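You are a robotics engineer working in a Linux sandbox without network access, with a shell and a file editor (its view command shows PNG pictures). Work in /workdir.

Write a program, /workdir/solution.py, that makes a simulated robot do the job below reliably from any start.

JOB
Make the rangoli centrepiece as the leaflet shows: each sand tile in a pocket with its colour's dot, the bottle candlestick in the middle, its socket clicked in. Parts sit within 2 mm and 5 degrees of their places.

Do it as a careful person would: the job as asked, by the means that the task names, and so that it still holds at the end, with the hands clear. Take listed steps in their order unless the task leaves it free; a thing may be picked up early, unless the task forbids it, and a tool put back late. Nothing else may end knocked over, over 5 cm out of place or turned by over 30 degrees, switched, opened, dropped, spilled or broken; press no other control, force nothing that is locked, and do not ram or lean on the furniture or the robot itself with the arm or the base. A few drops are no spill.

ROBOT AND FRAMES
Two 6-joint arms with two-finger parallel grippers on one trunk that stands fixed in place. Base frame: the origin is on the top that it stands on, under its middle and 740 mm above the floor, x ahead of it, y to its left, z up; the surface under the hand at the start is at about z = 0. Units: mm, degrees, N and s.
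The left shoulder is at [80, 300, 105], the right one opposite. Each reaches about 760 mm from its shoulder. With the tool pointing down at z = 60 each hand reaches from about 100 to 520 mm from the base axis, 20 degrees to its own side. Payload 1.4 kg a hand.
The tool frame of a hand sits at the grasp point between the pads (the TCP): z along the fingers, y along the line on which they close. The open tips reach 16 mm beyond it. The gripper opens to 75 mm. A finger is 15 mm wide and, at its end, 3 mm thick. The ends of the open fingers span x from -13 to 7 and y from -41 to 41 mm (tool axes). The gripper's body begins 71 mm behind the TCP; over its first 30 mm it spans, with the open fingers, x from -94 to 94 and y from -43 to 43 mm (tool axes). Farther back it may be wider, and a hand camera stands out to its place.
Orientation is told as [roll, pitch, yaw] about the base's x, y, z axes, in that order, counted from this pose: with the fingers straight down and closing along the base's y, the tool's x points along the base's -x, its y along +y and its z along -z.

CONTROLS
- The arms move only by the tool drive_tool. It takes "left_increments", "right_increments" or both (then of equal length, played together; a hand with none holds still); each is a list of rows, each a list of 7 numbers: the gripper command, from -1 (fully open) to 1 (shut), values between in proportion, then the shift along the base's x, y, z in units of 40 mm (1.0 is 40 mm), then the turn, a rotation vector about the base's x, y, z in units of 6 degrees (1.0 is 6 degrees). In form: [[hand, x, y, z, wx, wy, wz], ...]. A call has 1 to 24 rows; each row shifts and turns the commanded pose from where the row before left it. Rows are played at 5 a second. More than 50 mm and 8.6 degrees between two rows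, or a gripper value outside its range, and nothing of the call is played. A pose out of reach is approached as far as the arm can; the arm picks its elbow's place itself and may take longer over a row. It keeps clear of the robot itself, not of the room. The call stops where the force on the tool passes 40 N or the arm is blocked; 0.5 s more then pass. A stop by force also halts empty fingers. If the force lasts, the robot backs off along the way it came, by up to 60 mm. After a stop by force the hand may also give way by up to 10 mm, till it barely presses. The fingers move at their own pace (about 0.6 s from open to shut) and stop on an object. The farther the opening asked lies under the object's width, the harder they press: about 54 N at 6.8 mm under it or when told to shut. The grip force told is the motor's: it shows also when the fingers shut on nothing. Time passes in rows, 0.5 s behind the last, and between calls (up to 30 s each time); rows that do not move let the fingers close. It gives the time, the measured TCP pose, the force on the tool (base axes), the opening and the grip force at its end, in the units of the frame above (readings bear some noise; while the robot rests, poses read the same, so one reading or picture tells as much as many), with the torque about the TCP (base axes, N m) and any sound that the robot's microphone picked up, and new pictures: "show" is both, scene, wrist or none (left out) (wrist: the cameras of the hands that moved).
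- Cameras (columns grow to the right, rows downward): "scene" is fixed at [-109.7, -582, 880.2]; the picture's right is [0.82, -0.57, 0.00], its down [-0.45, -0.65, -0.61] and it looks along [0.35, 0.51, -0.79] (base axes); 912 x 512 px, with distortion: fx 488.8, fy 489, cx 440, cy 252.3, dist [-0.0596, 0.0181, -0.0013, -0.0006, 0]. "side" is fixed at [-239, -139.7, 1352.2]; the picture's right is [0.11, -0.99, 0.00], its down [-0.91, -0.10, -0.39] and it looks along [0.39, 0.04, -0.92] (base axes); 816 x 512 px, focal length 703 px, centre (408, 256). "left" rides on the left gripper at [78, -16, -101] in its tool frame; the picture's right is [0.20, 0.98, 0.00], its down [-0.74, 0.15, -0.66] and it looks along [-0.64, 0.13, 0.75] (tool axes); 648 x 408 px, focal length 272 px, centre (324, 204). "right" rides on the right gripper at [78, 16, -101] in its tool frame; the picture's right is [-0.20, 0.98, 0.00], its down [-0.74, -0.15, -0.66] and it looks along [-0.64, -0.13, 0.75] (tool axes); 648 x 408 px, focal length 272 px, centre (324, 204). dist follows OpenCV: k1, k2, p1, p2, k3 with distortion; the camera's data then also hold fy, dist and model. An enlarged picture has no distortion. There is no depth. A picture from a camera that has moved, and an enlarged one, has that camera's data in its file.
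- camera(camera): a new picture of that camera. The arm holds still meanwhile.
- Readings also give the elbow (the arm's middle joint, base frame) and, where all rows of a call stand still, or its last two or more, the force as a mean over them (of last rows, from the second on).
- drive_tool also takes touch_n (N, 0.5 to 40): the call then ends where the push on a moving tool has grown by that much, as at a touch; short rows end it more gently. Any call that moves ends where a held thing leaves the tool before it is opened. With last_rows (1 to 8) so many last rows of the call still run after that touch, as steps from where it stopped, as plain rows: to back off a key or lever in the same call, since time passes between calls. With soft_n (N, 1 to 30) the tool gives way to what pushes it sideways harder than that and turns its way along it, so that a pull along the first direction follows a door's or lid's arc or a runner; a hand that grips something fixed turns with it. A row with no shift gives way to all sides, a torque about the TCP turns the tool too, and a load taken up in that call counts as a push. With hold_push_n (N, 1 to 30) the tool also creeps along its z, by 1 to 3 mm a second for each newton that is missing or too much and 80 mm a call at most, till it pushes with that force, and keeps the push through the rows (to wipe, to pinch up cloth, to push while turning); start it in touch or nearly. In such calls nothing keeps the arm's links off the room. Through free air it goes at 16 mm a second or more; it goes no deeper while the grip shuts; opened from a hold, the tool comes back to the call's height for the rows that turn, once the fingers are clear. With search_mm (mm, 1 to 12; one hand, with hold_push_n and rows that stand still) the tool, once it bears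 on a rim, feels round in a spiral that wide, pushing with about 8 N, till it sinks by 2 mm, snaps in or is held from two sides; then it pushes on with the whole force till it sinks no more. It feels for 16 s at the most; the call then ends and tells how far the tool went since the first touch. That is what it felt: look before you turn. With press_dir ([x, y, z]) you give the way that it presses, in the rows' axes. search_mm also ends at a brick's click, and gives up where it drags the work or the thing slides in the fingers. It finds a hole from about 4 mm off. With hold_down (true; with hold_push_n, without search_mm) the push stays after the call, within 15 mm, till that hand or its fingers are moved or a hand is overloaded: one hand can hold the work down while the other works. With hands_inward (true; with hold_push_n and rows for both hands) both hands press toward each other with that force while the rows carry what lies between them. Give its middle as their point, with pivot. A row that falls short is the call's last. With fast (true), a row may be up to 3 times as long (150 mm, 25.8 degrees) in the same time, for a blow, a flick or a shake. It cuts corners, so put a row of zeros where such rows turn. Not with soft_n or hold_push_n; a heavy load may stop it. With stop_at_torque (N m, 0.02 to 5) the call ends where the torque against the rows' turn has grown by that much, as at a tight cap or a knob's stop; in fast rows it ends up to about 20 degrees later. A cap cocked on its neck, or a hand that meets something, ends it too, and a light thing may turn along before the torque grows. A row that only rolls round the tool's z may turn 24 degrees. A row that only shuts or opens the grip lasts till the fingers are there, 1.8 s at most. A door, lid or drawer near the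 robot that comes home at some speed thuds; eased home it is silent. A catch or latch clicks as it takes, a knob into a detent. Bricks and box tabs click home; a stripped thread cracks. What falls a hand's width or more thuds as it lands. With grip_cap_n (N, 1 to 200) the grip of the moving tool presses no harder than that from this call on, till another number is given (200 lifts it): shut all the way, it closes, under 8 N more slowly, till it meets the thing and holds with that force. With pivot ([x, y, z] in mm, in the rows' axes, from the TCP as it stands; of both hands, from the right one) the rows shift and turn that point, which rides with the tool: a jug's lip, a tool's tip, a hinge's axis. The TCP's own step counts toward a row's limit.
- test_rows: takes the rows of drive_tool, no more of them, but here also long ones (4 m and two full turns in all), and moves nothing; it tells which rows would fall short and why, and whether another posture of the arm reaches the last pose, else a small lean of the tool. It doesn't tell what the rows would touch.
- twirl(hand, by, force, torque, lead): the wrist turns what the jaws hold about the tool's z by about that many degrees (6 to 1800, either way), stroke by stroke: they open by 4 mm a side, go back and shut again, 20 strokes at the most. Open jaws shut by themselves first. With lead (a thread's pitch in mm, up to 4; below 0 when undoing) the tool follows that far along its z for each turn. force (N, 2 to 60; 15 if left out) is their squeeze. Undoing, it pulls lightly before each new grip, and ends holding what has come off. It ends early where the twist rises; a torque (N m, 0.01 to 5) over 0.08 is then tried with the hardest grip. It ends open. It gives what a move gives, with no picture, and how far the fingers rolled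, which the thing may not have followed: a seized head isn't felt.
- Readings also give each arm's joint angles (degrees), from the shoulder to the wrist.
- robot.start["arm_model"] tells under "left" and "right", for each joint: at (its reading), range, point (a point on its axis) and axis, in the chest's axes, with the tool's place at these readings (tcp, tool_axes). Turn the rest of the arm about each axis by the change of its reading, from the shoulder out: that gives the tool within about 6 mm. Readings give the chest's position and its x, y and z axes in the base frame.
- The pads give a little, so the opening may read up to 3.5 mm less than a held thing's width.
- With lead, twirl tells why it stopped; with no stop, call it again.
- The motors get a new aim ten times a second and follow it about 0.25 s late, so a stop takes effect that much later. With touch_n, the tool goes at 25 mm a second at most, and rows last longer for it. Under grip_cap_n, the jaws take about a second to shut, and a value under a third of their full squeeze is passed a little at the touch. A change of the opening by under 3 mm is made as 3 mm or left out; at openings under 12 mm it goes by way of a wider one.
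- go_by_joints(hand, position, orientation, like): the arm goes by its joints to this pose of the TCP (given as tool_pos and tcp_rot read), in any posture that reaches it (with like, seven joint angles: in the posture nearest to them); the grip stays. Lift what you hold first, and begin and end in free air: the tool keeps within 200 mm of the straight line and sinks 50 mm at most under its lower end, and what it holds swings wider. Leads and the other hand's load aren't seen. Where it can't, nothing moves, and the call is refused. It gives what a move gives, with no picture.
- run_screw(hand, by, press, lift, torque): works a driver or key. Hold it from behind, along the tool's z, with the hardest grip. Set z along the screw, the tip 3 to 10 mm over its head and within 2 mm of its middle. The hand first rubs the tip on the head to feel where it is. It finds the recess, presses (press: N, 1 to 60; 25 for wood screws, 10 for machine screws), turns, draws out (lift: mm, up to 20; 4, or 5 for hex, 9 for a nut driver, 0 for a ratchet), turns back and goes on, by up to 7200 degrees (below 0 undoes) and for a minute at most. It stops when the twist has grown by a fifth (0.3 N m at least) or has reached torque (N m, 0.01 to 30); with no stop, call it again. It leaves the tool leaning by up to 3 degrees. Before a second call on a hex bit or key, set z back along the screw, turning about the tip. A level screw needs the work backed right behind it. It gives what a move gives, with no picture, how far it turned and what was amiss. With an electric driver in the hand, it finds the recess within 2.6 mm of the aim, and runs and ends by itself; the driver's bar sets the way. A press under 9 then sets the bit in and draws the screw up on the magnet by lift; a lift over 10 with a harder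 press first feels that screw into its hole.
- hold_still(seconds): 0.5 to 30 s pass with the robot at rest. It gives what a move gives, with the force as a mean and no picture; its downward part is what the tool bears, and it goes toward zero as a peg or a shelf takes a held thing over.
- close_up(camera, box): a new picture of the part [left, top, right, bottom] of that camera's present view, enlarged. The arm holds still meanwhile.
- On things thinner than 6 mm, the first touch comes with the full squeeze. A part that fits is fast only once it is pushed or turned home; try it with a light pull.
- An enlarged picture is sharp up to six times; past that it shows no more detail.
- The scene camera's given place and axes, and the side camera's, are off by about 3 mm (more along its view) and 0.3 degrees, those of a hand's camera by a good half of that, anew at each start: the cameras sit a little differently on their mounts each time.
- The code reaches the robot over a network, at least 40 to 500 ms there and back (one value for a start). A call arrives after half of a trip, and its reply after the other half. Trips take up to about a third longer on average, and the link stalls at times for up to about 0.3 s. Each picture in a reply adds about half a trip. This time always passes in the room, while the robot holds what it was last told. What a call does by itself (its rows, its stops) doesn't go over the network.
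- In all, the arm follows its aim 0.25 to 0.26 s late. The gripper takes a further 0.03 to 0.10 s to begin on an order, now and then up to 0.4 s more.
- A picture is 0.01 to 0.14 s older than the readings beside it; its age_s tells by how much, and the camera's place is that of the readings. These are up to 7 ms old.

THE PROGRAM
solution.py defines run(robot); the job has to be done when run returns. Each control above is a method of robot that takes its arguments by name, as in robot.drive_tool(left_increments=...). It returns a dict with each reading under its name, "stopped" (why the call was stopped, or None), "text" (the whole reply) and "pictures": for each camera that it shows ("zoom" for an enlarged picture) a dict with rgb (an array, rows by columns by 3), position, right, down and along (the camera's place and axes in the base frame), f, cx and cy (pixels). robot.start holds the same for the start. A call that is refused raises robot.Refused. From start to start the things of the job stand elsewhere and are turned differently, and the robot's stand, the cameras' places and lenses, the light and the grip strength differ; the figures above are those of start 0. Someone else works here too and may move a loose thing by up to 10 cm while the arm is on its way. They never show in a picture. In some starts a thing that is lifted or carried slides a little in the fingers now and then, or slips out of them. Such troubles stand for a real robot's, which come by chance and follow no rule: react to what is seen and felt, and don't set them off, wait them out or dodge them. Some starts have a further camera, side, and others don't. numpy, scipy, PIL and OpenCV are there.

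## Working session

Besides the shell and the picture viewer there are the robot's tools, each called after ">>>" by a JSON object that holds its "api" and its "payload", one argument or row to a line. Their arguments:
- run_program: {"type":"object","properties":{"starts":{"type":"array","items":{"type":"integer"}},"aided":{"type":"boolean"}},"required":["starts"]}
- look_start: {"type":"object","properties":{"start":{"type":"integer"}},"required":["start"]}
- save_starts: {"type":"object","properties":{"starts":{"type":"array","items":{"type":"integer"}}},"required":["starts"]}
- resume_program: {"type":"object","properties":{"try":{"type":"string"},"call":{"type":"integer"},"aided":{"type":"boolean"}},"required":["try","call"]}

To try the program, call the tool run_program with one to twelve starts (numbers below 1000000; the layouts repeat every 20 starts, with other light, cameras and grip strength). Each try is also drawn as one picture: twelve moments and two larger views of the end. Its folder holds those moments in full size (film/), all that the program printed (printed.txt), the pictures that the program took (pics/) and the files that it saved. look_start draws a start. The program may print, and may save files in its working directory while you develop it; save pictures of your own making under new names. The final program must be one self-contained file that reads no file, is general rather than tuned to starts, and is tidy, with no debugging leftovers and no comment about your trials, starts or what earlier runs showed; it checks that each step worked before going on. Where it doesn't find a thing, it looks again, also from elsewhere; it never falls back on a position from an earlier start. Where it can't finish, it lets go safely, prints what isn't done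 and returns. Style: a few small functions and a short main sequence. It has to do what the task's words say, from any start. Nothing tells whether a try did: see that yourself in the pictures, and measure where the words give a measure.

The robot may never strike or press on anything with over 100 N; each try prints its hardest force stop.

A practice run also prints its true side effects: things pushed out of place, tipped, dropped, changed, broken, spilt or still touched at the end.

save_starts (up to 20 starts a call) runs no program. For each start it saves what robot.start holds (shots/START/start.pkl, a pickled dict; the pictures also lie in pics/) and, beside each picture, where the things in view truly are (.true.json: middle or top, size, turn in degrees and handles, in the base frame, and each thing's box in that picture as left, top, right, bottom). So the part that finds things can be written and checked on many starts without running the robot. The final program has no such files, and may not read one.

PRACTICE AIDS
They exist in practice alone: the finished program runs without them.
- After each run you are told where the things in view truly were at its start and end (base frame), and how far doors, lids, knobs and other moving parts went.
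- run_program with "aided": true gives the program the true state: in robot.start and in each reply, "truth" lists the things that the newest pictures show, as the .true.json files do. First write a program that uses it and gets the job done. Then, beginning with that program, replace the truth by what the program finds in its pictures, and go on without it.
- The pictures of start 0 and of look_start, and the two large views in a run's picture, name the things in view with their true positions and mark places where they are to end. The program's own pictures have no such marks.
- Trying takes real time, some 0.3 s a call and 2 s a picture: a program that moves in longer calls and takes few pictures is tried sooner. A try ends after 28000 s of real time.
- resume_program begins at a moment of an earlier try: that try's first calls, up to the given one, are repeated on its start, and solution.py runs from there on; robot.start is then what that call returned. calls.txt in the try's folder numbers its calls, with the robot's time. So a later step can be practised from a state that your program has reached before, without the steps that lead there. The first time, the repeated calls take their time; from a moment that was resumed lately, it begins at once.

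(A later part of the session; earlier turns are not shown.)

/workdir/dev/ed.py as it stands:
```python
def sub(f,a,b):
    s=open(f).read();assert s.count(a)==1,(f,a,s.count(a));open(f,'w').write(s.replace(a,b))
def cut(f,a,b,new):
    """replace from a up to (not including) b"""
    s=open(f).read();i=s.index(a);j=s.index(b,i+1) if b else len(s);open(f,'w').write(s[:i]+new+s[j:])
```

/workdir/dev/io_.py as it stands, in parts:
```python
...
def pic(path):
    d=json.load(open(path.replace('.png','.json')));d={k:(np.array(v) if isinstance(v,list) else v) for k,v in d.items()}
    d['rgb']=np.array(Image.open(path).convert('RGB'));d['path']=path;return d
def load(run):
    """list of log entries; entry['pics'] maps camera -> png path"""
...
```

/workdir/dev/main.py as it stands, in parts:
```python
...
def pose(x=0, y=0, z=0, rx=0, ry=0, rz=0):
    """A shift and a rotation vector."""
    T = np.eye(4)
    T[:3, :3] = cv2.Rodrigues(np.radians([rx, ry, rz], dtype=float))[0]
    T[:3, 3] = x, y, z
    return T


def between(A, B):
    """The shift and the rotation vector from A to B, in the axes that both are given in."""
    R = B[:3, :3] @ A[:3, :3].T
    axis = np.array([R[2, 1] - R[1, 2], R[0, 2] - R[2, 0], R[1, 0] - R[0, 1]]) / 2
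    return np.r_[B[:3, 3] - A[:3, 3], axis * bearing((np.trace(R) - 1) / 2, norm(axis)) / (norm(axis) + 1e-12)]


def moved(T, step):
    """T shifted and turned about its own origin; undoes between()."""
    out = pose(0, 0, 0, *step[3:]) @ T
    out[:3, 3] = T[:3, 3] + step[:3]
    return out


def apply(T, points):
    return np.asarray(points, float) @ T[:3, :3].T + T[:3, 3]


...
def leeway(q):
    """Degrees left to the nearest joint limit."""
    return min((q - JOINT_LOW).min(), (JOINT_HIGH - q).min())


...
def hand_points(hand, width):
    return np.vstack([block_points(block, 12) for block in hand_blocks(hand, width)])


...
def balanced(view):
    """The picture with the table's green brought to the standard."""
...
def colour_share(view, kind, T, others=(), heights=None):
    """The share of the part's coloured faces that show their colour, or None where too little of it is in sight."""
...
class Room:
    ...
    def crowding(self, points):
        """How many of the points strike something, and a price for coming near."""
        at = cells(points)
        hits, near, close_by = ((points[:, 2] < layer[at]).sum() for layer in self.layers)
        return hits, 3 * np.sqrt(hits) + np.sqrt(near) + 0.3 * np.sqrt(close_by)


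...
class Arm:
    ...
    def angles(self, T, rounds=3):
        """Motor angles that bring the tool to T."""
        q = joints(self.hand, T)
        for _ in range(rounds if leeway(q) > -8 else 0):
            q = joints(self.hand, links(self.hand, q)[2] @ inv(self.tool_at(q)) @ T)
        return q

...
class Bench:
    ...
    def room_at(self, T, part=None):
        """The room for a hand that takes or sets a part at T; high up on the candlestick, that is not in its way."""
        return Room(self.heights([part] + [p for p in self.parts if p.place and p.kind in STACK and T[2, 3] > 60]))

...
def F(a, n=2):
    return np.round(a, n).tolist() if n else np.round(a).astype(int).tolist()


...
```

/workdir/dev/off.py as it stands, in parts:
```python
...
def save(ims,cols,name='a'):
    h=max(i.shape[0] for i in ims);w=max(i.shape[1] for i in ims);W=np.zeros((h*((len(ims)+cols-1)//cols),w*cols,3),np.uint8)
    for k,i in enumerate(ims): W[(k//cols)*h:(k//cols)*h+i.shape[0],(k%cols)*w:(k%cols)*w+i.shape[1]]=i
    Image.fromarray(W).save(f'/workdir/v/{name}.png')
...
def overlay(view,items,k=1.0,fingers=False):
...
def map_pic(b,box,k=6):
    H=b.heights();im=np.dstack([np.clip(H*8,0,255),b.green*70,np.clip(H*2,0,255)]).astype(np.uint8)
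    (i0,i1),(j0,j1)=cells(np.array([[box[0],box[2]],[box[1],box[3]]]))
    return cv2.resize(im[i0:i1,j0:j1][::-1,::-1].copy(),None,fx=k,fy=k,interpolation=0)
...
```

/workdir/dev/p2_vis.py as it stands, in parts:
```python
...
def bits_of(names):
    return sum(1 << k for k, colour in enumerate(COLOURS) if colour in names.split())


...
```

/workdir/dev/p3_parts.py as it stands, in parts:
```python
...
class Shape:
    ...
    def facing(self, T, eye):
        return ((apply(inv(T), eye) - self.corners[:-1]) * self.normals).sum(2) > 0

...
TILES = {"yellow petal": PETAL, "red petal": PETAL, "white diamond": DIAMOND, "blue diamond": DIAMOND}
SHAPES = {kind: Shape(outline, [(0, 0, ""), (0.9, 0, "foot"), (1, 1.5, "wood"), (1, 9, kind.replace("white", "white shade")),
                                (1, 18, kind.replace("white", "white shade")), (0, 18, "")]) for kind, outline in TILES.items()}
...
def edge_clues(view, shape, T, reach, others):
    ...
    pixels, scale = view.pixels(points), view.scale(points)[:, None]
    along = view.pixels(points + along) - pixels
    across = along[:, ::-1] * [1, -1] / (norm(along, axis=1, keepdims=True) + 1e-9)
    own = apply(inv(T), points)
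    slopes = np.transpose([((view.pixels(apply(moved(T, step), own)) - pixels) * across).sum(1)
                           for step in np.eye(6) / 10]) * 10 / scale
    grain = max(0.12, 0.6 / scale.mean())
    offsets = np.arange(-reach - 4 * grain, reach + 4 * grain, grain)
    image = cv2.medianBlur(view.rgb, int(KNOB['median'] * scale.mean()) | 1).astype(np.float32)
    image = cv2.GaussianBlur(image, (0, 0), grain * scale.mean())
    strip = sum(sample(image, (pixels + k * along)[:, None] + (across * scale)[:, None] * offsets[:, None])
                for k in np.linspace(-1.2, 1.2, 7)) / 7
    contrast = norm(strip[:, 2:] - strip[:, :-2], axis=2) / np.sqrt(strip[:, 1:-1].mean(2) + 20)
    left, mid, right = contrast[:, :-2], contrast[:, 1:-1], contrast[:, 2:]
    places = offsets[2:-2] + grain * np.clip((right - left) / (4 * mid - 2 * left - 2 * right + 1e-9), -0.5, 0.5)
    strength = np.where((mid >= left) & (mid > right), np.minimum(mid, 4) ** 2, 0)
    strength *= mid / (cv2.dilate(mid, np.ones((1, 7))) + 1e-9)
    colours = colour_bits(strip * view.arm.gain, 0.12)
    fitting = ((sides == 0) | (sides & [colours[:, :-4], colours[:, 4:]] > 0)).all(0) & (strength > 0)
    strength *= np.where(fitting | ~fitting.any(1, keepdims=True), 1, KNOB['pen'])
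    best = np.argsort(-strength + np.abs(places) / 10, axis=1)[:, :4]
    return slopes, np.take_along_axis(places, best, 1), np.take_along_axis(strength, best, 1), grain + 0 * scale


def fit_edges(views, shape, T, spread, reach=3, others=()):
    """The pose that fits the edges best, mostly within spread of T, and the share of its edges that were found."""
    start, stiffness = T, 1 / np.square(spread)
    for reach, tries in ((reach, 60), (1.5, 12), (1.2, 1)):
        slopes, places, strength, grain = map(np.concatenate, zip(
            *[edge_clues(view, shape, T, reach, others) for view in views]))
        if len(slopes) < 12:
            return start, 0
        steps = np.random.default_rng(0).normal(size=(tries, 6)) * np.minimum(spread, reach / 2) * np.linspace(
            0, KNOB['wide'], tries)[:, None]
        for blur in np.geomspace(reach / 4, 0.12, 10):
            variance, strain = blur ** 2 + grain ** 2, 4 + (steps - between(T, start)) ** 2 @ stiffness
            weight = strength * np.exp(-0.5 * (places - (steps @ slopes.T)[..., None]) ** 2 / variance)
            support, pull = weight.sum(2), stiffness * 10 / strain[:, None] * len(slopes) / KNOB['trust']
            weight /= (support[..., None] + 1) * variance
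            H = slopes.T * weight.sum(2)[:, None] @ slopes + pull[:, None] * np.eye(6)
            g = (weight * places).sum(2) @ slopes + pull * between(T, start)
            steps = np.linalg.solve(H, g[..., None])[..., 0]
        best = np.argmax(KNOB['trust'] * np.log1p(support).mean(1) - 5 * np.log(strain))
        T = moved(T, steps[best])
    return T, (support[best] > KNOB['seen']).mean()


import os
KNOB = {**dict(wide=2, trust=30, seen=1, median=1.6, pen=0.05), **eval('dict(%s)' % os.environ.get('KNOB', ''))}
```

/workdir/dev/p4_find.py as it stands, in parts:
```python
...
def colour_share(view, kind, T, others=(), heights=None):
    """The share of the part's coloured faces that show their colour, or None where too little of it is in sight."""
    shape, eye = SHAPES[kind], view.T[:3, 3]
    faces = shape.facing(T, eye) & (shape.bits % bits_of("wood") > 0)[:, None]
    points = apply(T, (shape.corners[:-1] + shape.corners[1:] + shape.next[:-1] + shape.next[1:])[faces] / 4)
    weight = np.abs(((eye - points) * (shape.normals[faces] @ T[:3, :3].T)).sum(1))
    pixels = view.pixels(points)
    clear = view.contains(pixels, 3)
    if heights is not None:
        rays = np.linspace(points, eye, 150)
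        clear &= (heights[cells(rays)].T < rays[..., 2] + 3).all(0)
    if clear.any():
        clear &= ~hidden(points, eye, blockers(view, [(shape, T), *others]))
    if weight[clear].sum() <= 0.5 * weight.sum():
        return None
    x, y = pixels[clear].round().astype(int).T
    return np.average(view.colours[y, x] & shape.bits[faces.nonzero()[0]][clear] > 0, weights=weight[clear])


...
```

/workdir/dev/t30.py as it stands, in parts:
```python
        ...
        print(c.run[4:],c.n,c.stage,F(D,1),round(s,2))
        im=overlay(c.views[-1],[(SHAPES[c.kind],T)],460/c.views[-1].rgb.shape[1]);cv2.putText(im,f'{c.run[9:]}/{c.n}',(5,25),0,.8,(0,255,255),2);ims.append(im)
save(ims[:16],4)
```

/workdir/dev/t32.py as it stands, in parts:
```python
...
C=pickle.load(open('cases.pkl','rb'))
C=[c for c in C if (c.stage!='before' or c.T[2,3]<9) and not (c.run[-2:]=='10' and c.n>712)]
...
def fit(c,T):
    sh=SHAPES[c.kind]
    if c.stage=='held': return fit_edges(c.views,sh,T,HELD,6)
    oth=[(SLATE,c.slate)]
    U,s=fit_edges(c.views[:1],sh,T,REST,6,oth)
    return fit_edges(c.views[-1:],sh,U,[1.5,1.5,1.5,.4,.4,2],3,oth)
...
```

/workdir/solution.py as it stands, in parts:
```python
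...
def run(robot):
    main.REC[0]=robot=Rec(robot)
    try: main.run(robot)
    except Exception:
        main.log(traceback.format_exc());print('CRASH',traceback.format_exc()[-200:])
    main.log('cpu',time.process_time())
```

```bash
cd /workdir/dev; cat > t33.py <<'E'
from t32 import *
R=pickle.load(open(sys.argv[1]+'.pkl','rb'));ims=[]
for k,((T,s),(T2,s2)) in R.items():
    c=C[k];D=between(c.T,T)
    if s>0 and eval(sys.argv[2]):
        print(c.run[4:],c.n,c.kind,c.stage,c.idx,F(D,1),round(s,2))
        im=overlay(c.views[-1],[(SHAPES[c.kind],T)],460/c.views[-1].rgb.shape[1]);cv2.putText(im,f'{c.run[9:]}/{c.n}',(5,25),0,.8,(0,255,255),2);ims.append(im)
save(ims[:20],4)
E
python t33.py r_a "c.stage=='held' and (abs(D[2])>3 or norm(D[3:5])>3.5) and c.kind!='candle' or c.kind=='candle' and c.n in (562,609) "
```

```text
start0 372 white diamond held 7 [1.9, -0.6, 1.7, 2.9, 5.8, 1.3] 0.82
start0 562 candle held 5 [1.8, -0.3, -0.7, -0.1, 3.9, 0.7] 0.8
start1 381 blue diamond held 2 [0.8, 0.2, -0.2, -1.2, 3.6, -1.8] 0.97
start1 477 blue diamond held 1 [2.3, 0.4, 1.5, -3.8, 1.9, -0.3] 0.95
start2 446 white diamond held 29 [1.8, 0.0, -0.3, 2.1, -17.6, 0.8] 0.77
start2 609 candle held 6 [2.0, -0.8, -1.2, -0.5, 4.4, -0.4] 0.87
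start6 392 yellow petal held 9 [-3.8, 0.8, 5.0, -2.8, 0.2, -2.3] 0.81
start6 484 blue diamond held 3 [0.7, -0.1, -0.2, -1.9, 5.7, -3.4] 0.75
start6 668 white diamond held 3 [0.2, 0.1, 3.4, -1.1, -0.9, -0.5] 0.68
start6 719 white diamond held 3 [-2.7, 0.6, 3.3, -3.0, -2.7, 0.6] 0.67
start6 758 white diamond held 3 [-2.6, -1.0, 3.6, 2.6, 0.1, -0.4] 0.62
start7 205 yellow petal held 9 [-2.4, 2.4, 4.3, -9.2, 6.8, 0.2] 0.8
start7 346 blue diamond held 3 [1.2, -0.2, -1.9, 0.5, 3.8, 2.4] 0.76
start10 270 yellow petal held 2 [-2.1, -1.7, 4.9, 6.3, -0.5, 0.1] 0.86
start10 316 blue diamond held 3 [2.0, 0.3, -0.7, -2.0, 6.0, -3.0] 0.78
start11 277 blue diamond held 2 [2.5, -0.8, -3.8, 0.6, 4.8, -0.4] 0.8
start12 315 yellow petal held 9 [-1.7, 2.2, 3.7, -4.7, 1.3, -1.3] 0.77
start12 532 white diamond held 2 [1.5, 0.7, -1.6, 0.5, 3.8, 0.5] 0.84
start13 315 blue diamond held 3 [0.9, 0.0, 0.2, -1.4, 3.2, -1.8] 0.76
start13 463 blue diamond held 2 [2.2, 0.1, -0.1, -1.5, 3.6, -1.0] 0.8
```

View /workdir/v/a.png

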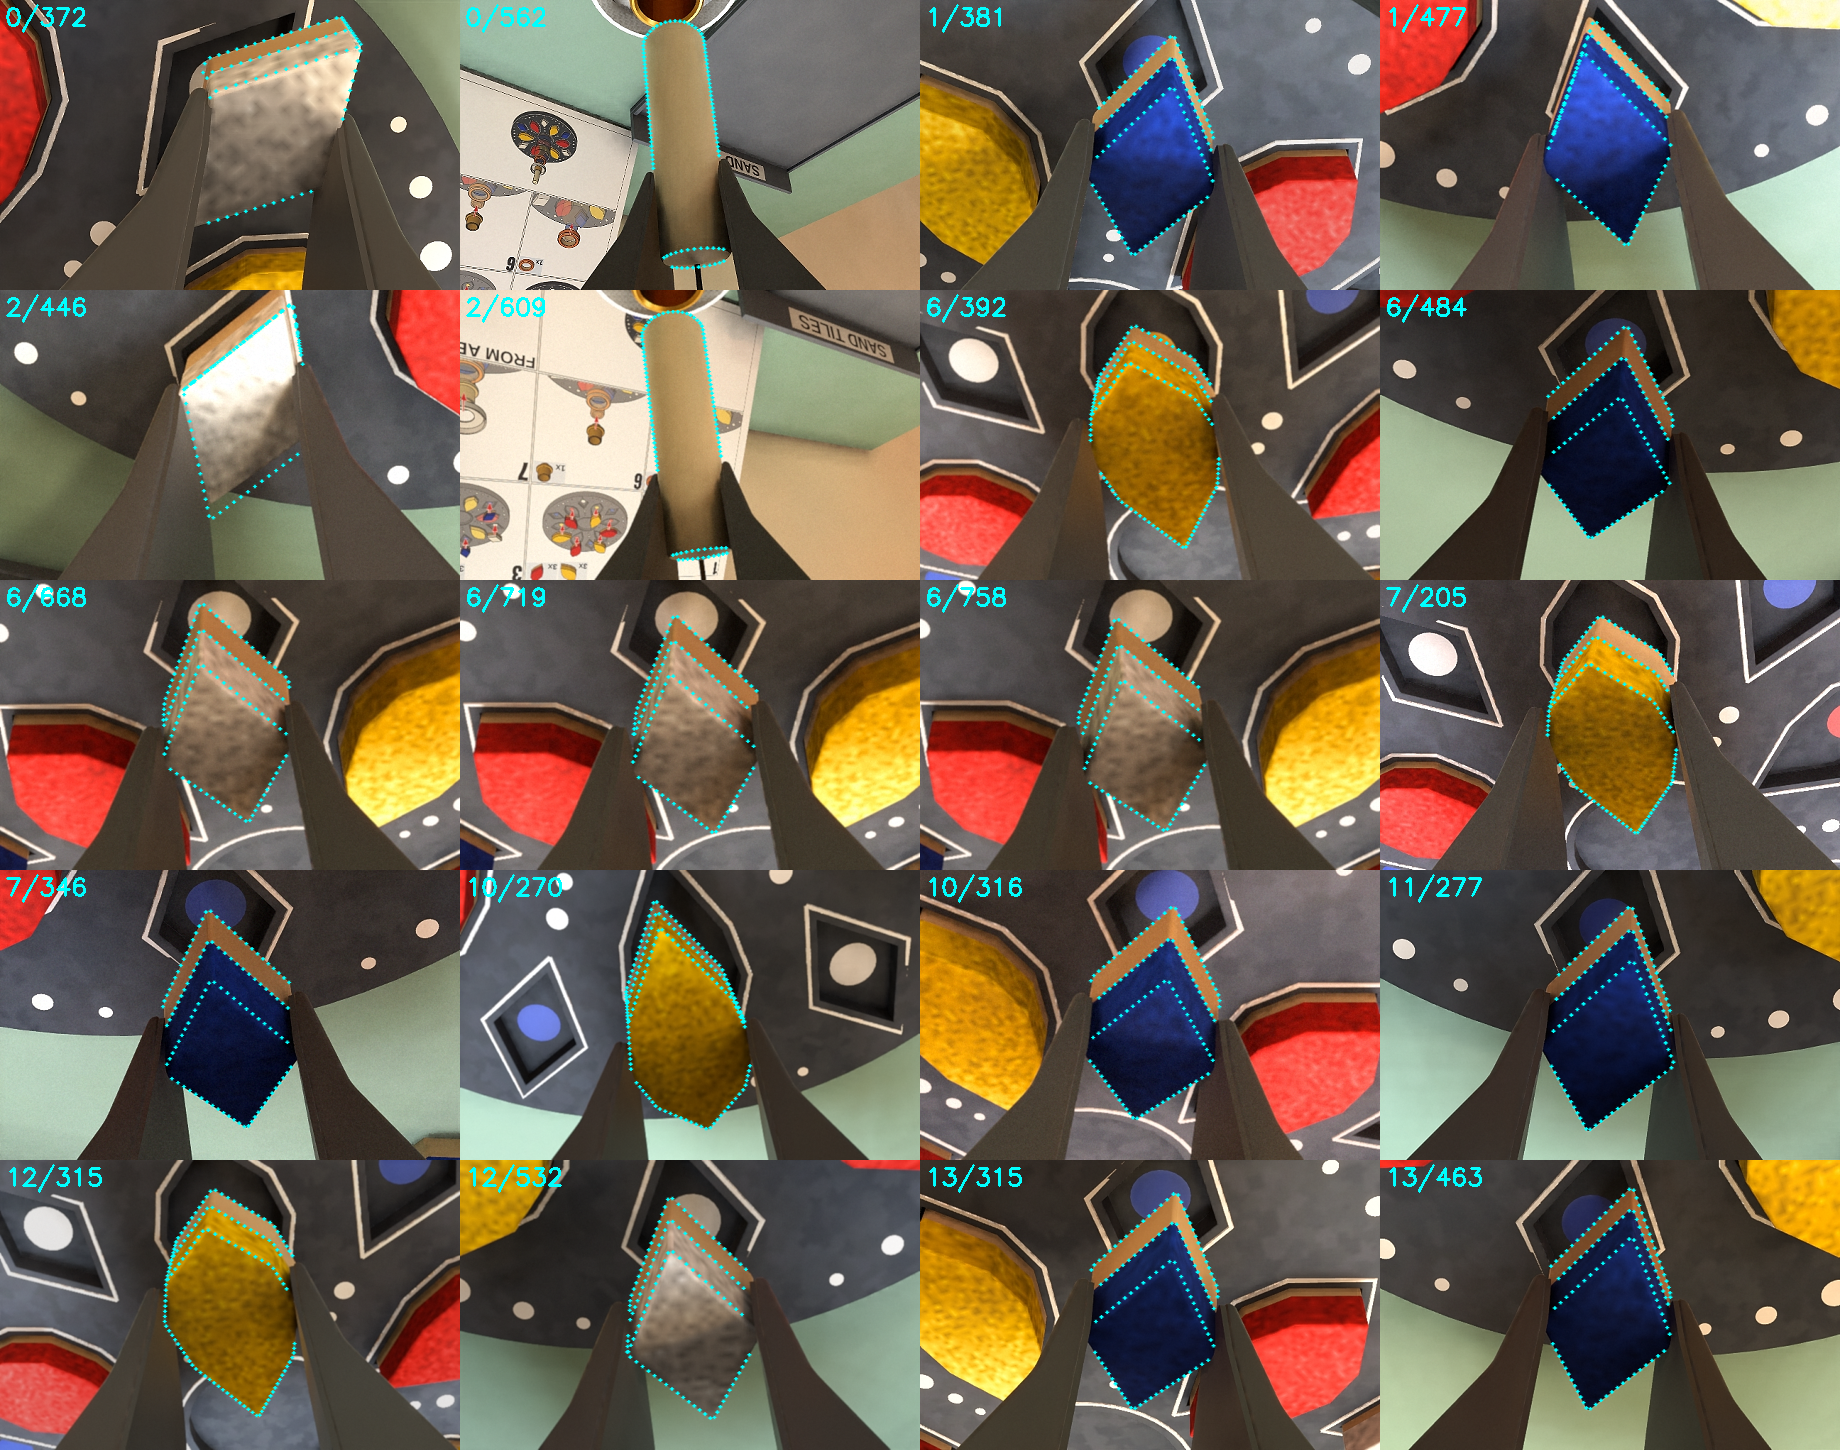

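```bash
cd /workdir/dev; python - <<'E'
from ed import *
sub('p3_parts.py',"len(slopes) / KNOB['trust']","len(slopes) / KNOB['em']")
sub('p3_parts.py',"trust=30,","trust=30, em=10,")
sub('p4_find.py','''    faces = shape.facing(T, eye) & (shape.bits % bits_of("wood") > 0)[:, None]''','''    telling = shape.bits & ~bits_of("wood shade")
    faces = shape.facing(T, eye) & (telling > 0)[:, None]''')
sub('p4_find.py','shape.bits[faces.nonzero()[0]][clear]','telling[faces.nonzero()[0]][clear]')
E
for k in "em=10" "em=10,trust=15" "em=5,trust=15" "em=10,trust=20,median=2.2"; do echo $k; KNOB=$k V=1 python t32.py r_b "white diamond,candle,dish"; done
```

```text
em=10
before white diamond n 41 bad  0 unst  1 med [-0.3, -0.1, 0.2, 0.0, -0.1] mad [0.9, 1.1, 0.4, 0.0, 0.1] share [0.23, 0.69, 0.85]
before candle        n 11 bad  0 unst  1 med [-0.2, -0.3, -0.0, -0.0, 0.0] mad [0.9, 1.2, 0.6, 0.1, 0.1] share [0.22, 0.52, 0.73]
before dish          n  8 bad  0 unst  0 med [0.2, -0.1, 0.8, -0.1, -0.1] mad [0.5, 1.0, 0.7, 0.0, 0.0] share [0.74, 0.78, 0.82]
held   white diamond n 49 bad  1 unst  5 med [0.0, -0.2, 0.0, 0.1, 0.0] mad [0.8, 0.4, 0.5, 0.2, 0.4] share [0.29, 0.54, 0.72]
held   candle        n  8 bad  3 unst  0 med [0.5, -0.4, -0.8, 0.0, 3.2] mad [1.5, 0.3, 0.7, 0.3, 0.9] share [0.7, 0.76, 0.83]
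held   dish          n  8 bad  0 unst  1 med [0.0, -0.4, -0.1, -0.0, 0.2] mad [0.4, 0.4, 0.2, 0.0, 0.1] share [0.56, 0.57, 0.68]
after  white diamond n 49 bad  0 unst  2 med [0.1, 0.3, 0.5, -0.0, -0.0] mad [1.2, 1.0, 0.4, 0.0, 0.0] share [0.15, 0.68, 0.9]
after  candle        n  8 bad  0 unst  1 med [-1.5, -1.0, -0.9, -0.1, 0.1] mad [0.3, 0.3, 0.2, 0.0, 0.0] share [0.47, 0.49, 0.55]
after  dish          n  8 bad  0 unst  0 med [0.9, 0.1, 0.3, 0.0, -0.0] mad [0.6, 0.4, 0.1, 0.0, 0.0] share [0.45, 0.54, 0.61]
em=10 [ 4 11]
em=10,trust=15
before white diamond n 41 bad  0 unst  1 med [-0.3, -0.1, 0.2, 0.0, -0.1] mad [0.9, 1.1, 0.4, 0.0, 0.1] share [0.24, 0.69, 0.85]
before candle        n 11 bad  0 unst  1 med [-0.2, -0.3, -0.0, -0.0, 0.0] mad [0.9, 1.2, 0.6, 0.1, 0.1] share [0.22, 0.52, 0.73]
before dish          n  8 bad  0 unst  0 med [0.2, -0.1, 0.8, -0.1, -0.1] mad [0.5, 1.0, 0.7, 0.0, 0.0] share [0.74, 0.78, 0.82]
held   white diamond n 49 bad  1 unst  5 med [0.0, -0.2, 0.0, 0.1, 0.0] mad [0.7, 0.4, 0.5, 0.2, 0.4] share [0.25, 0.54, 0.72]
held   candle        n  8 bad  3 unst  0 med [0.5, -0.4, -0.7, 0.0, 3.2] mad [1.2, 0.3, 0.7, 0.2, 0.6] share [0.7, 0.73, 0.82]
held   dish          n  8 bad  0 unst  1 med [0.0, -0.4, -0.1, -0.0, 0.2] mad [0.4, 0.4, 0.2, 0.0, 0.1] share [0.56, 0.57, 0.68]
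after  white diamond n 49 bad  0 unst  2 med [0.1, 0.3, 0.5, -0.0, -0.0] mad [1.2, 1.0, 0.4, 0.0, 0.0] share [0.15, 0.68, 0.9]
after  candle        n  8 bad  0 unst  1 med [-1.5, -1.0, -0.9, -0.1, 0.1] mad [0.3, 0.3, 0.2, 0.0, 0.0] share [0.47, 0.48, 0.54]
after  dish          n  8 bad  0 unst  0 med [0.9, 0.1, 0.3, 0.0, -0.0] mad [0.6, 0.4, 0.1, 0.0, 0.0] share [0.45, 0.54, 0.61]
em=10,trust=15 [ 4 11]
em=5,trust=15
before white diamond n 41 bad  0 unst  1 med [-0.3, -0.0, 0.1, 0.0, -0.0] mad [0.9, 1.0, 0.3, 0.0, 0.0] share [0.23, 0.68, 0.84]
before candle        n 11 bad  0 unst  2 med [-0.3, -0.4, -0.1, -0.0, -0.0] mad [0.6, 1.1, 0.6, 0.1, 0.1] share [0.18, 0.48, 0.72]
before dish          n  8 bad  0 unst  0 med [0.2, -0.1, 0.7, -0.0, -0.0] mad [0.5, 1.0, 0.6, 0.0, 0.0] share [0.74, 0.77, 0.81]
held   white diamond n 49 bad  0 unst  4 med [0.0, -0.2, 0.0, 0.0, -0.0] mad [0.6, 0.3, 0.4, 0.2, 0.3] share [0.25, 0.52, 0.69]
held   candle        n  8 bad  0 unst  3 med [0.2, -0.5, -0.1, -0.0, 0.2] mad [0.4, 0.4, 0.4, 0.1, 0.2] share [0.6, 0.62, 0.68]
held   dish          n  8 bad  0 unst  1 med [0.0, -0.3, -0.1, -0.0, 0.2] mad [0.3, 0.4, 0.1, 0.0, 0.2] share [0.56, 0.57, 0.68]
after  white diamond n 49 bad  0 unst  3 med [0.1, 0.1, 0.3, -0.0, -0.0] mad [1.2, 1.1, 0.2, 0.0, 0.0] share [0.34, 0.66, 0.9]
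after  candle        n  8 bad  0 unst  1 med [-1.0, -0.8, -0.8, -0.0, 0.0] mad [0.9, 0.3, 0.1, 0.0, 0.0] share [0.46, 0.49, 0.52]
after  dish          n  8 bad  0 unst  0 med [0.9, 0.0, 0.3, 0.0, -0.0] mad [0.5, 0.4, 0.2, 0.0, 0.0] share [0.45, 0.54, 0.61]
em=5,trust=15 [ 0 15]
em=10,trust=20,median=2.2
before white diamond n 41 bad  0 unst  1 med [-0.3, -0.0, 0.2, 0.0, -0.1] mad [0.9, 1.0, 0.4, 0.0, 0.1] share [0.24, 0.64, 0.79]
before candle        n 11 bad  0 unst  1 med [-0.2, -0.3, 0.0, -0.0, 0.0] mad [0.8, 1.2, 0.6, 0.1, 0.1] share [0.22, 0.45, 0.61]
before dish          n  8 bad  0 unst  0 med [0.2, -0.1, 0.8, -0.1, -0.1] mad [0.5, 1.0, 0.7, 0.0, 0.0] share [0.69, 0.7, 0.74]
held   white diamond n 49 bad  1 unst  6 med [0.0, -0.2, 0.1, 0.1, 0.1] mad [0.7, 0.4, 0.6, 0.3, 0.3] share [0.24, 0.49, 0.66]
held   candle        n  8 bad  0 unst  1 med [0.4, -0.4, -0.6, -0.0, 1.1] mad [1.1, 0.3, 0.8, 0.2, 1.5] share [0.62, 0.63, 0.72]
held   dish          n  8 bad  0 unst  1 med [0.0, -0.4, -0.1, -0.0, 0.2] mad [0.4, 0.4, 0.2, 0.1, 0.1] share [0.53, 0.55, 0.59]
after  white diamond n 49 bad  0 unst  2 med [0.1, 0.3, 0.5, -0.0, -0.0] mad [1.3, 1.0, 0.4, 0.0, 0.0] share [0.13, 0.67, 0.86]
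after  candle        n  8 bad  0 unst  1 med [-1.5, -1.0, -0.8, -0.1, 0.1] mad [0.4, 0.4, 0.1, 0.0, 0.1] share [0.4, 0.4, 0.45]
after  dish          n  8 bad  0 unst  0 med [0.9, 0.1, 0.3, 0.0, -0.0] mad [0.6, 0.4, 0.2, 0.0, 0.0] share [0.39, 0.5, 0.57]
em=10,trust=20,median=2.2 [ 1 13]
```

```bash
cd /workdir/dev; python - <<'E'
from ed import *
sub('p3_parts.py',"len(slopes) / KNOB['em']","len(slopes) / 20")
sub('p3_parts.py',"KNOB['trust'] * np.log1p","20 * np.log1p")
sub('p3_parts.py',"KNOB['median']","1.4")
sub('p3_parts.py',"KNOB['pen']","0.05")
sub('p3_parts.py',"KNOB['wide']","2")
sub('p3_parts.py',"KNOB['seen']","0.7")
cut('p3_parts.py',"\n\nimport os",None,"")
E
cat > t34.py <<'E'
from t32 import *
def one(k):
    c=C[k];rng=np.random.default_rng(k);out=[]
    for v in c.views: balanced(v)
    T,s=fit(c,c.T);out.append((0,s,colour_share(c.views[0],c.kind,T)))
    for d in (8,14):
        a=rng.uniform(0,360);U,s=fit(c,moved(T,np.array([d*cos(a),d*sin(a),0,0,0,rng.normal()*20])))
        out.append((norm(between(T,U)[:3])+abs(between(T,U)[5])/3*(c.kind in TILES),s,colour_share(c.views[0],c.kind,U)))
    return out
K=[k for k,c in enumerate(C) if c.stage!='held']
R=Pool(2).map(one,K,8)
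for stage in('before','after'):
  for kind in SHAPES:
    X=np.array([[[-1 if v is None else v for v in o] for o in r] for k,r in zip(K,R) if C[k].kind==kind and C[k].stage==stage and r[0][1]>0])
    P=X[:,0];N=X[:,1:].reshape(-1,3);n=len(N);N=N[N[:,0]>2.5]
    print(f'{stage:6} {kind:13} true edge',F(np.sort(P[:,1])[:3]),'col',F(np.sort(P[:,2])[:3]),f'| wrong {len(N)}/{n} edge',F(np.sort(N[:,1])[-3:]),'col',F(np.sort(N[:,2])[-3:]))
E
python t34.py
```

```text
before yellow petal  true edge [0.87, 0.92, 0.93] col [0.87, 0.88, 0.88] | wrong 55/76 edge [0.26, 0.3, 0.33] col [1.0, 1.0, 1.0]
before red petal     true edge [0.86, 0.89, 0.9] col [1.0, 1.0, 1.0] | wrong 50/72 edge [0.33, 0.34, 0.35] col [1.0, 1.0, 1.0]
before white diamond true edge [0.25, 0.56, 0.72] col [0.0, 0.0, 0.0] | wrong 60/82 edge [0.35, 0.37, 0.45] col [1.0, 1.0, 1.0]
before blue diamond  true edge [0.73, 0.74, 0.77] col [0.96, 0.96, 0.96] | wrong 50/72 edge [0.33, 0.41, 0.42] col [1.0, 1.0, 1.0]
before bottle        true edge [0.75, 0.78, 0.8] col [0.89, 0.89, 0.89] | wrong 9/18 edge [0.24, 0.27, 0.29] col [0.48, 0.51, 0.51]
before ring          true edge [0.91, 0.93, 0.96] col [0.76, 0.93, 0.99] | wrong 12/16 edge [0.23, 0.24, 0.25] col [0.64, 0.67, 0.69]
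before socket        true edge [0.74, 0.8, 0.81] col [0.92, 0.93, 0.94] | wrong 8/16 edge [0.12, 0.21, 0.29] col [0.53, 0.53, 0.88]
before dish          true edge [0.79, 0.81, 0.83] col [0.21, 0.68, 0.88] | wrong 7/16 edge [0.11, 0.12, 0.13] col [0.51, 0.59, 0.59]
before candle        true edge [0.24, 0.56, 0.56] col [1.0, 1.0, 1.0] | wrong 14/22 edge [0.38, 0.4, 0.56] col [1.0, 1.0, 1.0]
after  yellow petal  true edge [0.5, 0.9, 0.9] col [0.83, 0.85, 0.87] | wrong 64/88 edge [0.57, 0.57, 0.6] col [1.0, 1.0, 1.0]
after  red petal     true edge [0.87, 0.9, 0.9] col [0.89, 0.98, 0.98] | wrong 51/76 edge [0.44, 0.47, 0.53] col [1.0, 1.0, 1.0]
after  white diamond true edge [0.17, 0.42, 0.54] col [0.0, 0.0, 0.0] | wrong 77/90 edge [0.69, 0.7, 0.73] col [1.0, 1.0, 1.0]
after  blue diamond  true edge [0.84, 0.87, 0.89] col [0.85, 0.85, 0.89] | wrong 56/74 edge [0.69, 0.7, 0.72] col [1.0, 1.0, 1.0]
after  bottle        true edge [0.75, 0.78, 0.78] col [0.82, 0.87, 0.89] | wrong 9/18 edge [0.31, 0.32, 0.32] col [0.51, 0.53, 0.56]
after  ring          true edge [0.57, 0.65, 0.66] col [0.82, 0.82, 0.83] | wrong 11/16 edge [0.19, 0.2, 0.21] col [0.51, 0.57, 0.61]
after  socket        true edge [0.79, 0.79, 0.85] col [0.83, 0.87, 0.9] | wrong 8/16 edge [0.1, 0.15, 0.24] col [0.54, 0.57, 0.76]
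after  dish          true edge [0.53, 0.62, 0.63] col [0.37, 0.38, 0.44] | wrong 8/16 edge [0.15, 0.16, 0.17] col [0.36, 0.4, 0.44]
after  candle        true edge [0.54, 0.55, 0.56] col [0.96, 0.96, 1.0] | wrong 10/16 edge [0.55, 0.55, 0.6] col [1.0, 1.0, 1.0]
```

```bash
cd /workdir/dev; cat t23.py sim.py; cat > t35.py <<'E'
from off import *
import pickle
def last_bench(run):
    fs=sorted(glob.glob(f'/workdir/runs/{run}/bench*.pkl'),key=lambda f:int(f.split('bench')[-1][:-4]))
    b=pickle.load(open(fs[-1],'rb'));b.fixed=b.fixed.astype(np.float32);return b
HARD=[('012_start4','blue diamond'),('012_start5','white diamond'),('012_start12','white diamond'),('012_start11','ring')]
if __name__=='__main__':
  ims=[]
  for run,kind in HARD:
    b=last_bench(run);p=[p for p in b.parts if p.kind==kind and not p.place];print(run,[F(between(np.eye(4),x.T),1) for x in p])
    x,y=p[0].T[:2,3];ims.append(map_pic(b,[x-100,x+100,y-100,y+100],4))
    L=load(run);ims.append(cv2.resize(pic(L[0]['pics']['scene'])['rgb'],(712,400)))
  save(ims,4)
E
python t35.py
```

```text
from off import *
import pickle
D=pickle.load(open('surv2.pkl','rb'));ims=[]
for r in ['009_start12','009_start7','009_start8','009_start17']:
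    b=bench_of(r,D)
    for part in b.parts:
        room=b.room_at(part.T,part)
        h=[holds(a,part.kind,part.T,room,LIFT) for a in b.arms]
        best=min([v[0] for x in h for v in x.values()],default=99)
        if best>7:
            print(r,part.kind,F(part.T[:3,3],0),round(heading(part.T)),[{k:round(v[0]) for k,v in x.items()} for x in h])
            x,y=part.T[:2,3];ims.append(map_pic(b,(x-70,x+70,y-70,y+70),5))
save(ims,5)
from off import *
import pickle,time,sys
def simulate(b,name):
    t=time.time();out=[]
    for a in b.arms: a.q=a.rest
    for form in FORMS:
        while places:=[p for p in b.places if p.kind.endswith(form) and not any(x.place is p for x in b.parts)]:
            try:
                m=b.plan(places);arm,part=m.arm,m.part;arm.opening=min(m.grasp.width+14,75)
                for o in b.arms:
                    if o is not arm and abs(o.q-o.rest).max()>5: route(o,o.rest,Room(b.heights()));o.q=o.rest
                route(arm,arm.angles(m.start@m.grasp.T@STANDOFF),Room(b.heights()))
                b.forget(part);arm.load=part;part.held=inv(m.grasp.T);arm.width=m.grasp.width;arm.q=arm.angles(pose(z=LIFT)@m.start@m.grasp.T)
                route(arm,arm.angles(pose(z=m.place.slide+LIFT if m.place else LIFT)@m.goal@m.grasp.T),Room(b.heights()))
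                arm.load=None;arm.q=arm.angles(m.goal@m.grasp.T@STANDOFF);part.T=m.goal;part.place=m.place;b.parts.append(part)
                out.append(f"{form[0]}{arm.hand[0].upper()}{'' if m.place else '*'}{m.price:.0f}")
            except Trouble as e:
                out.append(str(e));b.arms[0].load=b.arms[1].load=None;break
    print(name,round(time.time()-t),*out,flush=True)
if __name__=='__main__':
    D=pickle.load(open('surv2.pkl','rb'))
    for r in list(D)[:6]: simulate(bench_of(r,D),r)
012_start4 [[506.3, 286.7, -0.2, -0.0, -0.0, 60.0]]
012_start5 [[517.0, 196.8, -0.1, -0.0, 0.1, 90.2]]
012_start12 [[440.4, 280.2, 5.9, -0.0, -0.1, 87.9]]
012_start11 [[166.8, -341.2, 6.2, 0.1, -0.1, 2.5]]
```

View /workdir/v/a.png

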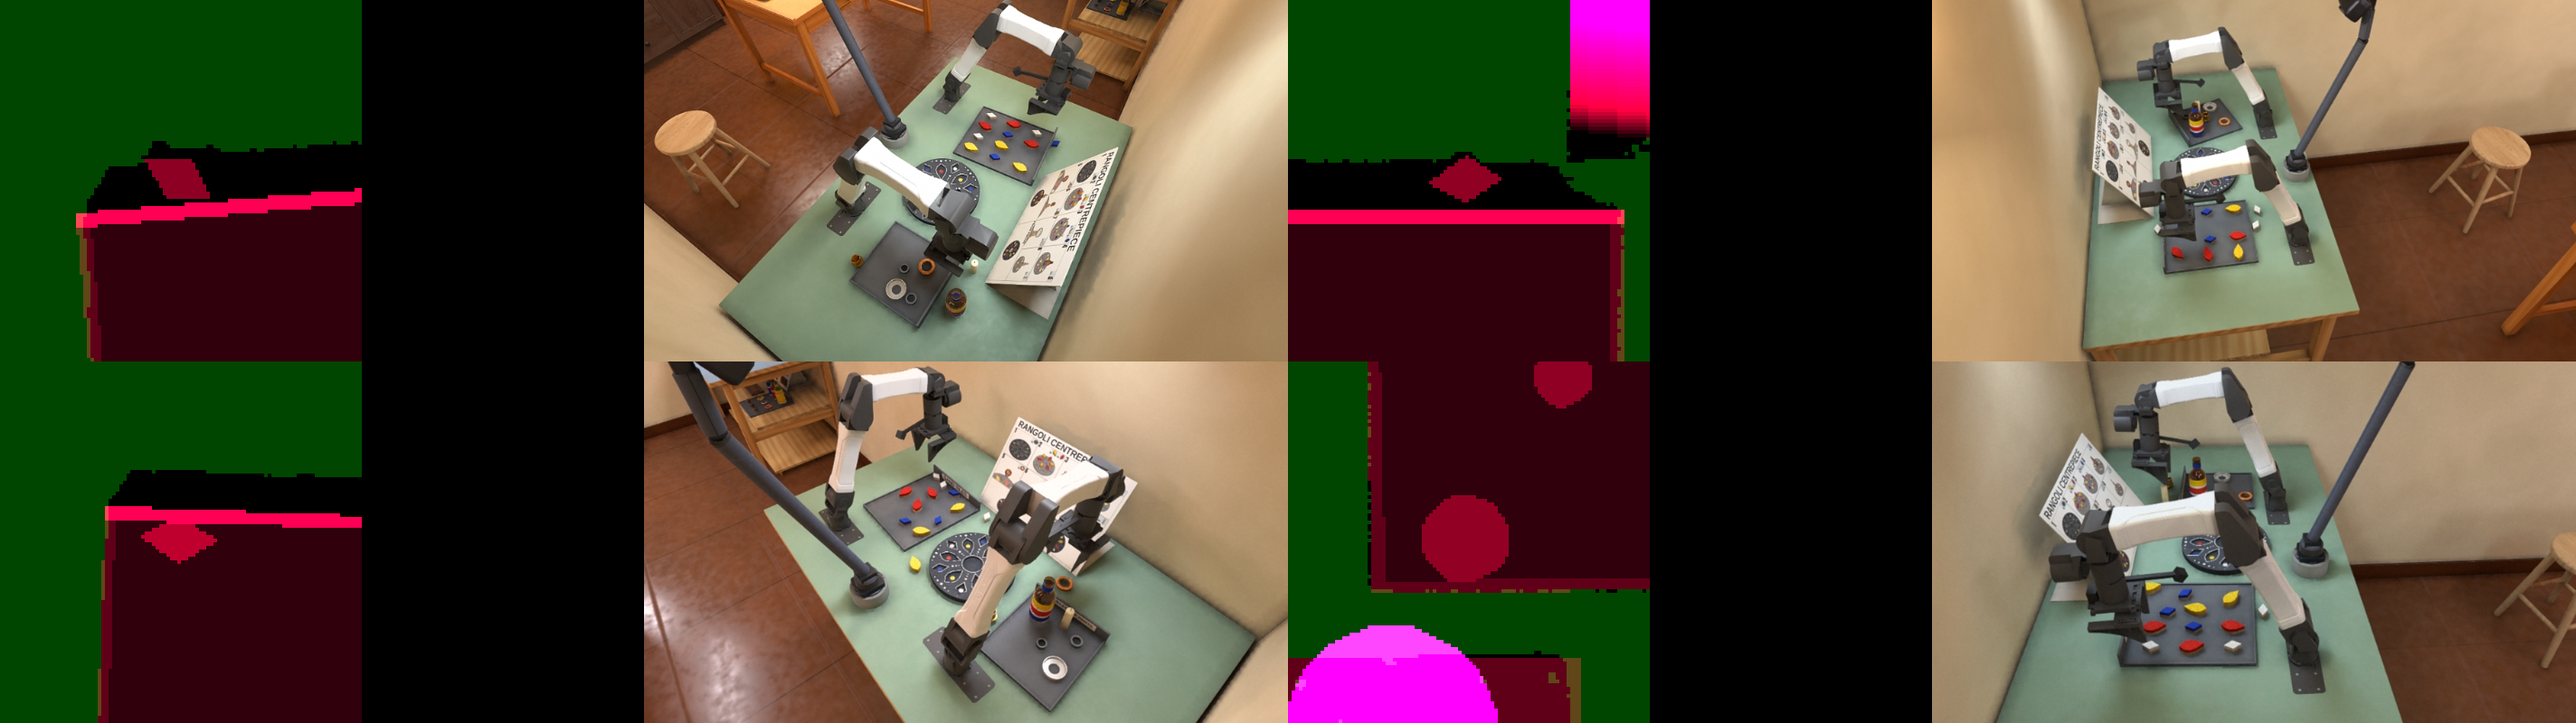

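```bash
cd /workdir/runs; for s in 4 5 12 11; do echo == $s; grep -v "no arm can" 012_start$s/notes.txt | tail -22 | cut -c1-190; done
```

```text
== 4
[399]  down [-0.21, 1.22, 2.94, -0.16, 0.04, 0.09] [-1.4, 1.3, 9.8] 
[400]  down [0.21, 0.97, 2.52, -0.2, -0.06, 0.1] [0.1, -2.0, 13.1] 
[401]  down [1.06, 0.96, 1.58, -0.21, -0.37, 0.17] [-0.7, 0.1, 17.6]  None
[403] TROUBLE the left arm was stopped: stopped in row 1 (left hand): the force on the tool passed its limit at 40 N (the readings are from after the stop); the commanded pose is now the mea
[406]  held [-3.25, 0.13, -10.06, -1.42, -11.83, -2.29] 0.96
[412] TROUBLE the left arm does not get to its place
[414] TROUBLE the left arm was stopped: stopped in row 3 (left hand): the force on the tool passed its limit at 40 N (the readings are from after the stop); the commanded pose is now the mea
[417]  held [0.14, -0.08, -0.25, 0.22, -0.22, -0.11] 0.85
[419]  over [0.53, 0.14, 7.3, 0.05, 0.04, -0.14]
[420]  down [0.53, 0.26, 0.2, 0.05, 0.04, -0.14] [-0.5, -1.5, 4.7] 
[425]  at [1.17, -0.8, -1.21, -0.73, -0.23, -0.19] 0.91
[425] MOVE white diamond right [421, -23, -1] -> home [353, -138, 14] 6.4 9 [32, 44, 66, 71, 3, 91] [26, 26, 93, 63, 2, 20]
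[431]  at [-0.28, 0.29, 1.11, -0.58, 0.57, -0.82] 0.94
[438]  grasp [-0.03, -0.5, -0.77, -0.13, 0.1, -0.19]
[439]  width 19.5
[442]  held [1.33, -0.11, 0.05, 1.4, -0.89, 0.95] 0.92
[443]  slate [-0.46, 0.24, -0.3, -0.01, -0.02, 0.12]
[450]  over [1.28, 0.19, 9.95, -0.16, -0.35, 0.09]
[451]  down [0.45, 0.21, 3.77, -0.16, -0.35, 0.09] [-1.4, -1.9, 18.5] 
[452]  down [-1.27, -0.05, -1.78, -0.21, 0.05, -0.08] [1.4, -1.0, 13.2] 
[457]  at [-0.93, -1.2, 1.69, -0.96, -0.61, -0.25] 0.95
[461] cpu 74.102557463
== 5
[298]  over [-0.82, 0.39, 8.1, 0.09, 0.04, 0.08]
[299]  down [-0.68, 0.03, -1.22, -0.15, -0.12, 0.04] [5.5, -5.4, 5.5] 
[304]  at [-0.3, -0.79, -0.84, -0.56, -0.6, -0.06] 0.93
[304] MOVE blue diamond left [440, 210, 5] -> home [337, -141, 14] 7.8 4 [-15, 20, 102, 38, -8, -23] [-57, 54, 45, 64, 10, 29]
[307]  at [0.13, -0.24, 0.88, 0.23, -0.76, -0.98] 0.89
[310]  grasp [-0.03, 0.05, -0.3, -0.01, -0.18, 0.16]
[311]  width 22.4
[314]  held [0.91, 0.64, -0.44, 0.3, 0.22, -0.26] 0.87
[315]  slate [0.98, 0.3, -0.28, -0.08, 0.11, 0.17]
[320]  over [-0.15, -0.35, 9.16, -0.04, 0.16, 0.13]
[321]  down [0.13, 0.14, -0.94, -0.05, 0.25, 0.11] [3.8, -6.5, 5.7] 
[326]  at [-0.26, -0.98, -0.69, -0.71, -0.57, 0.04] 0.96
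[326] MOVE white diamond left [189, 231, 1] -> home [419, -95, 14] 9.2 18 [-35, -32, 149, 53, -19, -63] [-47, 57, 39, 64, 4, 10]
[329]  at [-0.26, 0.19, 0.33, 0.77, 0.54, 0.93] 0.96
[333]  grasp [-0.16, 0.11, -0.33, 0.08, -0.01, -0.0]
[334]  width 19.4
[338]  held [-0.2, -0.46, 1.44, 0.09, -1.03, -0.52] 0.96
[339]  slate [-0.29, -0.42, -0.42, -0.04, 0.05, -0.13]
[346]  over [0.28, -0.47, 8.62, -0.09, 0.17, -0.08]
[347]  down [0.6, 1.06, -0.8, -0.03, -0.12, 0.01] [3.8, -4.5, 6.6] 
[352]  at [0.65, 1.27, 1.09, -1.0, 0.01, -0.06] 0.98
[355] cpu 69.985103293
== 12
[532]  held [1.19, 0.58, -2.25, 0.73, 4.29, 0.26] 0.85
[533]  slate [-0.01, 0.35, -0.04, 0.02, -0.04, -0.04]
[539]  over [-0.13, 0.09, 9.04, -0.22, -0.22, 0.07]
[540]  down [0.41, 0.19, -0.87, 0.03, -0.38, 0.03] [2.2, 1.3, 5.2] 
[545]  at [-1.02, 1.48, 1.36, 0.43, 0.11, -0.07] 0.93
[545] MOVE white diamond left [441, 280, 6] -> home [186, -153, 14] 12.8 4 [2, 27, 91, 63, 22, 88] [-70, 45, 59, 72, 23, 76]
[551]  at [-0.81, 1.75, -0.78, -0.25, -0.39, -2.28] 0.82
[554]  width 38.2
[556] TROUBLE the fingers missed the white diamond
[556] search ['white diamond'] [440, 282, 5]
[559] MOVE blue diamond left [429, 170, 6] -> home [267, -202, 14] 16.6 34 [-17, 8, 123, 16, 4, -1] [-67, 38, 77, 31, -2, -9]
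[563]  at [-2.19, 0.18, -0.14, -0.1, -0.44, -1.18] 0.98
[566]  grasp [-0.44, 0.29, -0.27, -0.01, 0.03, 0.05]
[567]  width 19.2
[571]  held [-2.72, -0.08, 2.72, 0.06, -1.95, 0.17] 0.68
[572]  slate [1.16, 1.46, -0.65, -0.03, -0.1, 0.22]
[579]  over [0.16, -0.22, 8.88, 0.09, -0.1, 0.12]
[580]  down [0.69, -1.13, 3.12, -0.24, -0.32, -0.03] [-4.7, 10.2, 7.6] 
[581]  down [0.68, -1.26, 2.74, -0.62, -0.47, -0.09] [-2.4, 4.0, 11.6] 
[582]  down [0.38, -2.01, -2.11, -0.87, -0.44, -0.26] [-1.0, 2.4, 8.3]  None
[587]  at [-3.28, 0.58, 0.83, -0.07, 0.02, 1.01] 0.99
[590] cpu 81.949185671
== 11
[471]  over [-0.87, -0.09, 6.52, 0.13, -0.01, -0.14]
[472]  down [-1.25, -0.66, -0.95, 0.22, 0.03, -0.04] [1.3, -1.7, 15.2] 
[477]  at [-0.64, 0.09, 0.37, -0.23, -0.74, -0.06] 0.92
[477] MOVE white diamond left [89, 146, 0] -> home [147, -143, 14] 6.1 2 [-71, -15, 140, 52, -1, -41] [-86, 48, 54, 75, -1, 68]
[480]  at [0.32, -0.42, -0.86, 0.16, 0.51, -0.44] 0.96
[485]  grasp [-0.49, 0.34, -0.25, -0.09, 0.09, -0.38]
[486]  width 22.6
[489]  held [0.76, -0.72, -0.0, 0.14, -0.22, 0.42] 0.96
[490]  slate [0.14, -0.38, 0.23, 0.01, -0.02, 0.0]
[497]  over [0.16, 0.9, 9.09, 0.22, -0.07, 0.21]
[498]  down [0.4, 1.01, -0.93, 0.13, -0.12, 0.19] [0.4, -7.9, 7.2] 
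[503]  at [0.72, 0.39, 0.59, -0.42, -0.78, 0.18] 0.99
[503] MOVE bottle right [318, -341, 6] -> home [230, -96, 14] 2.8 4 [-10, -10, 109, 64, 0, -3] [49, -9, 107, 65, 2, 4]
[508]  at [-0.26, 0.28, -1.26, -0.18, 0.37, -2.51] 0.79
[512]  grasp [-0.19, -0.24, -0.6, -0.2, -0.25, -0.17]
[513]  width 24.8
[516]  held [-0.12, -0.32, -0.58, 0.46, 0.14, 1.87] 0.77
[517]  slate [0.48, -0.13, 0.01, 0.07, 0.03, -0.07]
[522]  over [0.76, 0.77, 9.25, 0.25, -0.14, -0.02]
[523]  down [-0.54, 0.57, -0.9, 0.59, -0.2, 0.06] [0.2, 1.4, 11.7] 
[528]  at [-0.92, 0.03, -1.1, -0.5, 0.6, -4.15] 0.78
[531] cpu 85.856409539
```

```bash
cd /workdir/dev; cat > t36.py <<'E'
from t35 import *
def G(width,height,turn,x,pitch,depth=11.5): return pose(rz=turn)@pose(x,0,height+3*abs(sin(pitch)),ry=-pitch)@FINGERS_DOWN@pose(-1,0,-depth)
for run,kind in HARD:
    b=last_bench(run);p=[p for p in b.parts if p.kind==kind and not p.place][0];room=b.room_at(p.T,p);print('==',run,F(p.T[:3,3],0))
    fam=[(24,0,0),(39.6,90,0)]+[(20.6,t,x) for t in(31,-31) for x in(-7,0,7)] if kind!='ring' else [(46,t,0) for t in range(0,180,15)]
    for arm in b.arms:
      for w,t,x in fam:
        for flip in(0,180):
          for h in ((13,17.5) if kind!='ring' else (7.5,)):
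            row=''
            for pitch in range(-40,60,5):
                tool=p.T@pose(rz=flip)@G(w,h,t,x,pitch);body=hand_points(arm.hand,round(w+14));thin=hand_points(arm.hand,round(w+8))
                ok=lambda P:leeway(arm.angles(P,1))>2
                hit=lambda P,body=body:room.crowding(apply(P,body))[0]>0
                row+='.' if not ok(tool) else 'x' if hit(tool,thin) else 't' if hit(tool) else 'l' if not ok(pose(z=LIFT)@tool) or hit(pose(z=LIFT)@tool) else 'r' if not ok(tool@STANDOFF) else 's' if hit(tool@STANDOFF) else '#'
            if set(row)-set('.x'): print(arm.hand[0],f'{w:5}{t:4}{x:3}{flip:4}{h:5}',row[:8],row[8],row[9:])
E
python t36.py
```

```text
== 012_start4 [506, 287, 0]
l  20.6 -31  7   0   13 ........ r #txxxxxxxxx
l  20.6 -31  7   0 17.5 ........ r #txxxxxxxxx
== 012_start5 [517, 197, 0]
l  39.6  90  0 180   13 ........ . tttsxxxxxxx
l  39.6  90  0 180 17.5 ........ . tt##xxxxxxx
== 012_start12 [440, 280, 6]
l  39.6  90  0 180   13 ......xx x xxxxxxxx##x
l  39.6  90  0 180 17.5 ......xx x xxxxxxx###x
== 012_start11 [167, -341, 6]
r    46   0  0   0  7.5 x###xxxx x xxxxxxxxxx.
r    46  15  0   0  7.5 x##xxxxx x xxxxxxxxxx.
r    46  30  0   0  7.5 x##xxxxx x xxxxxxxxx..
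r    46 150  0 180  7.5 xx##xxxx x xxxxxxxx...
r    46 165  0 180  7.5 xx##xxxx x xxxxxxxx...
```

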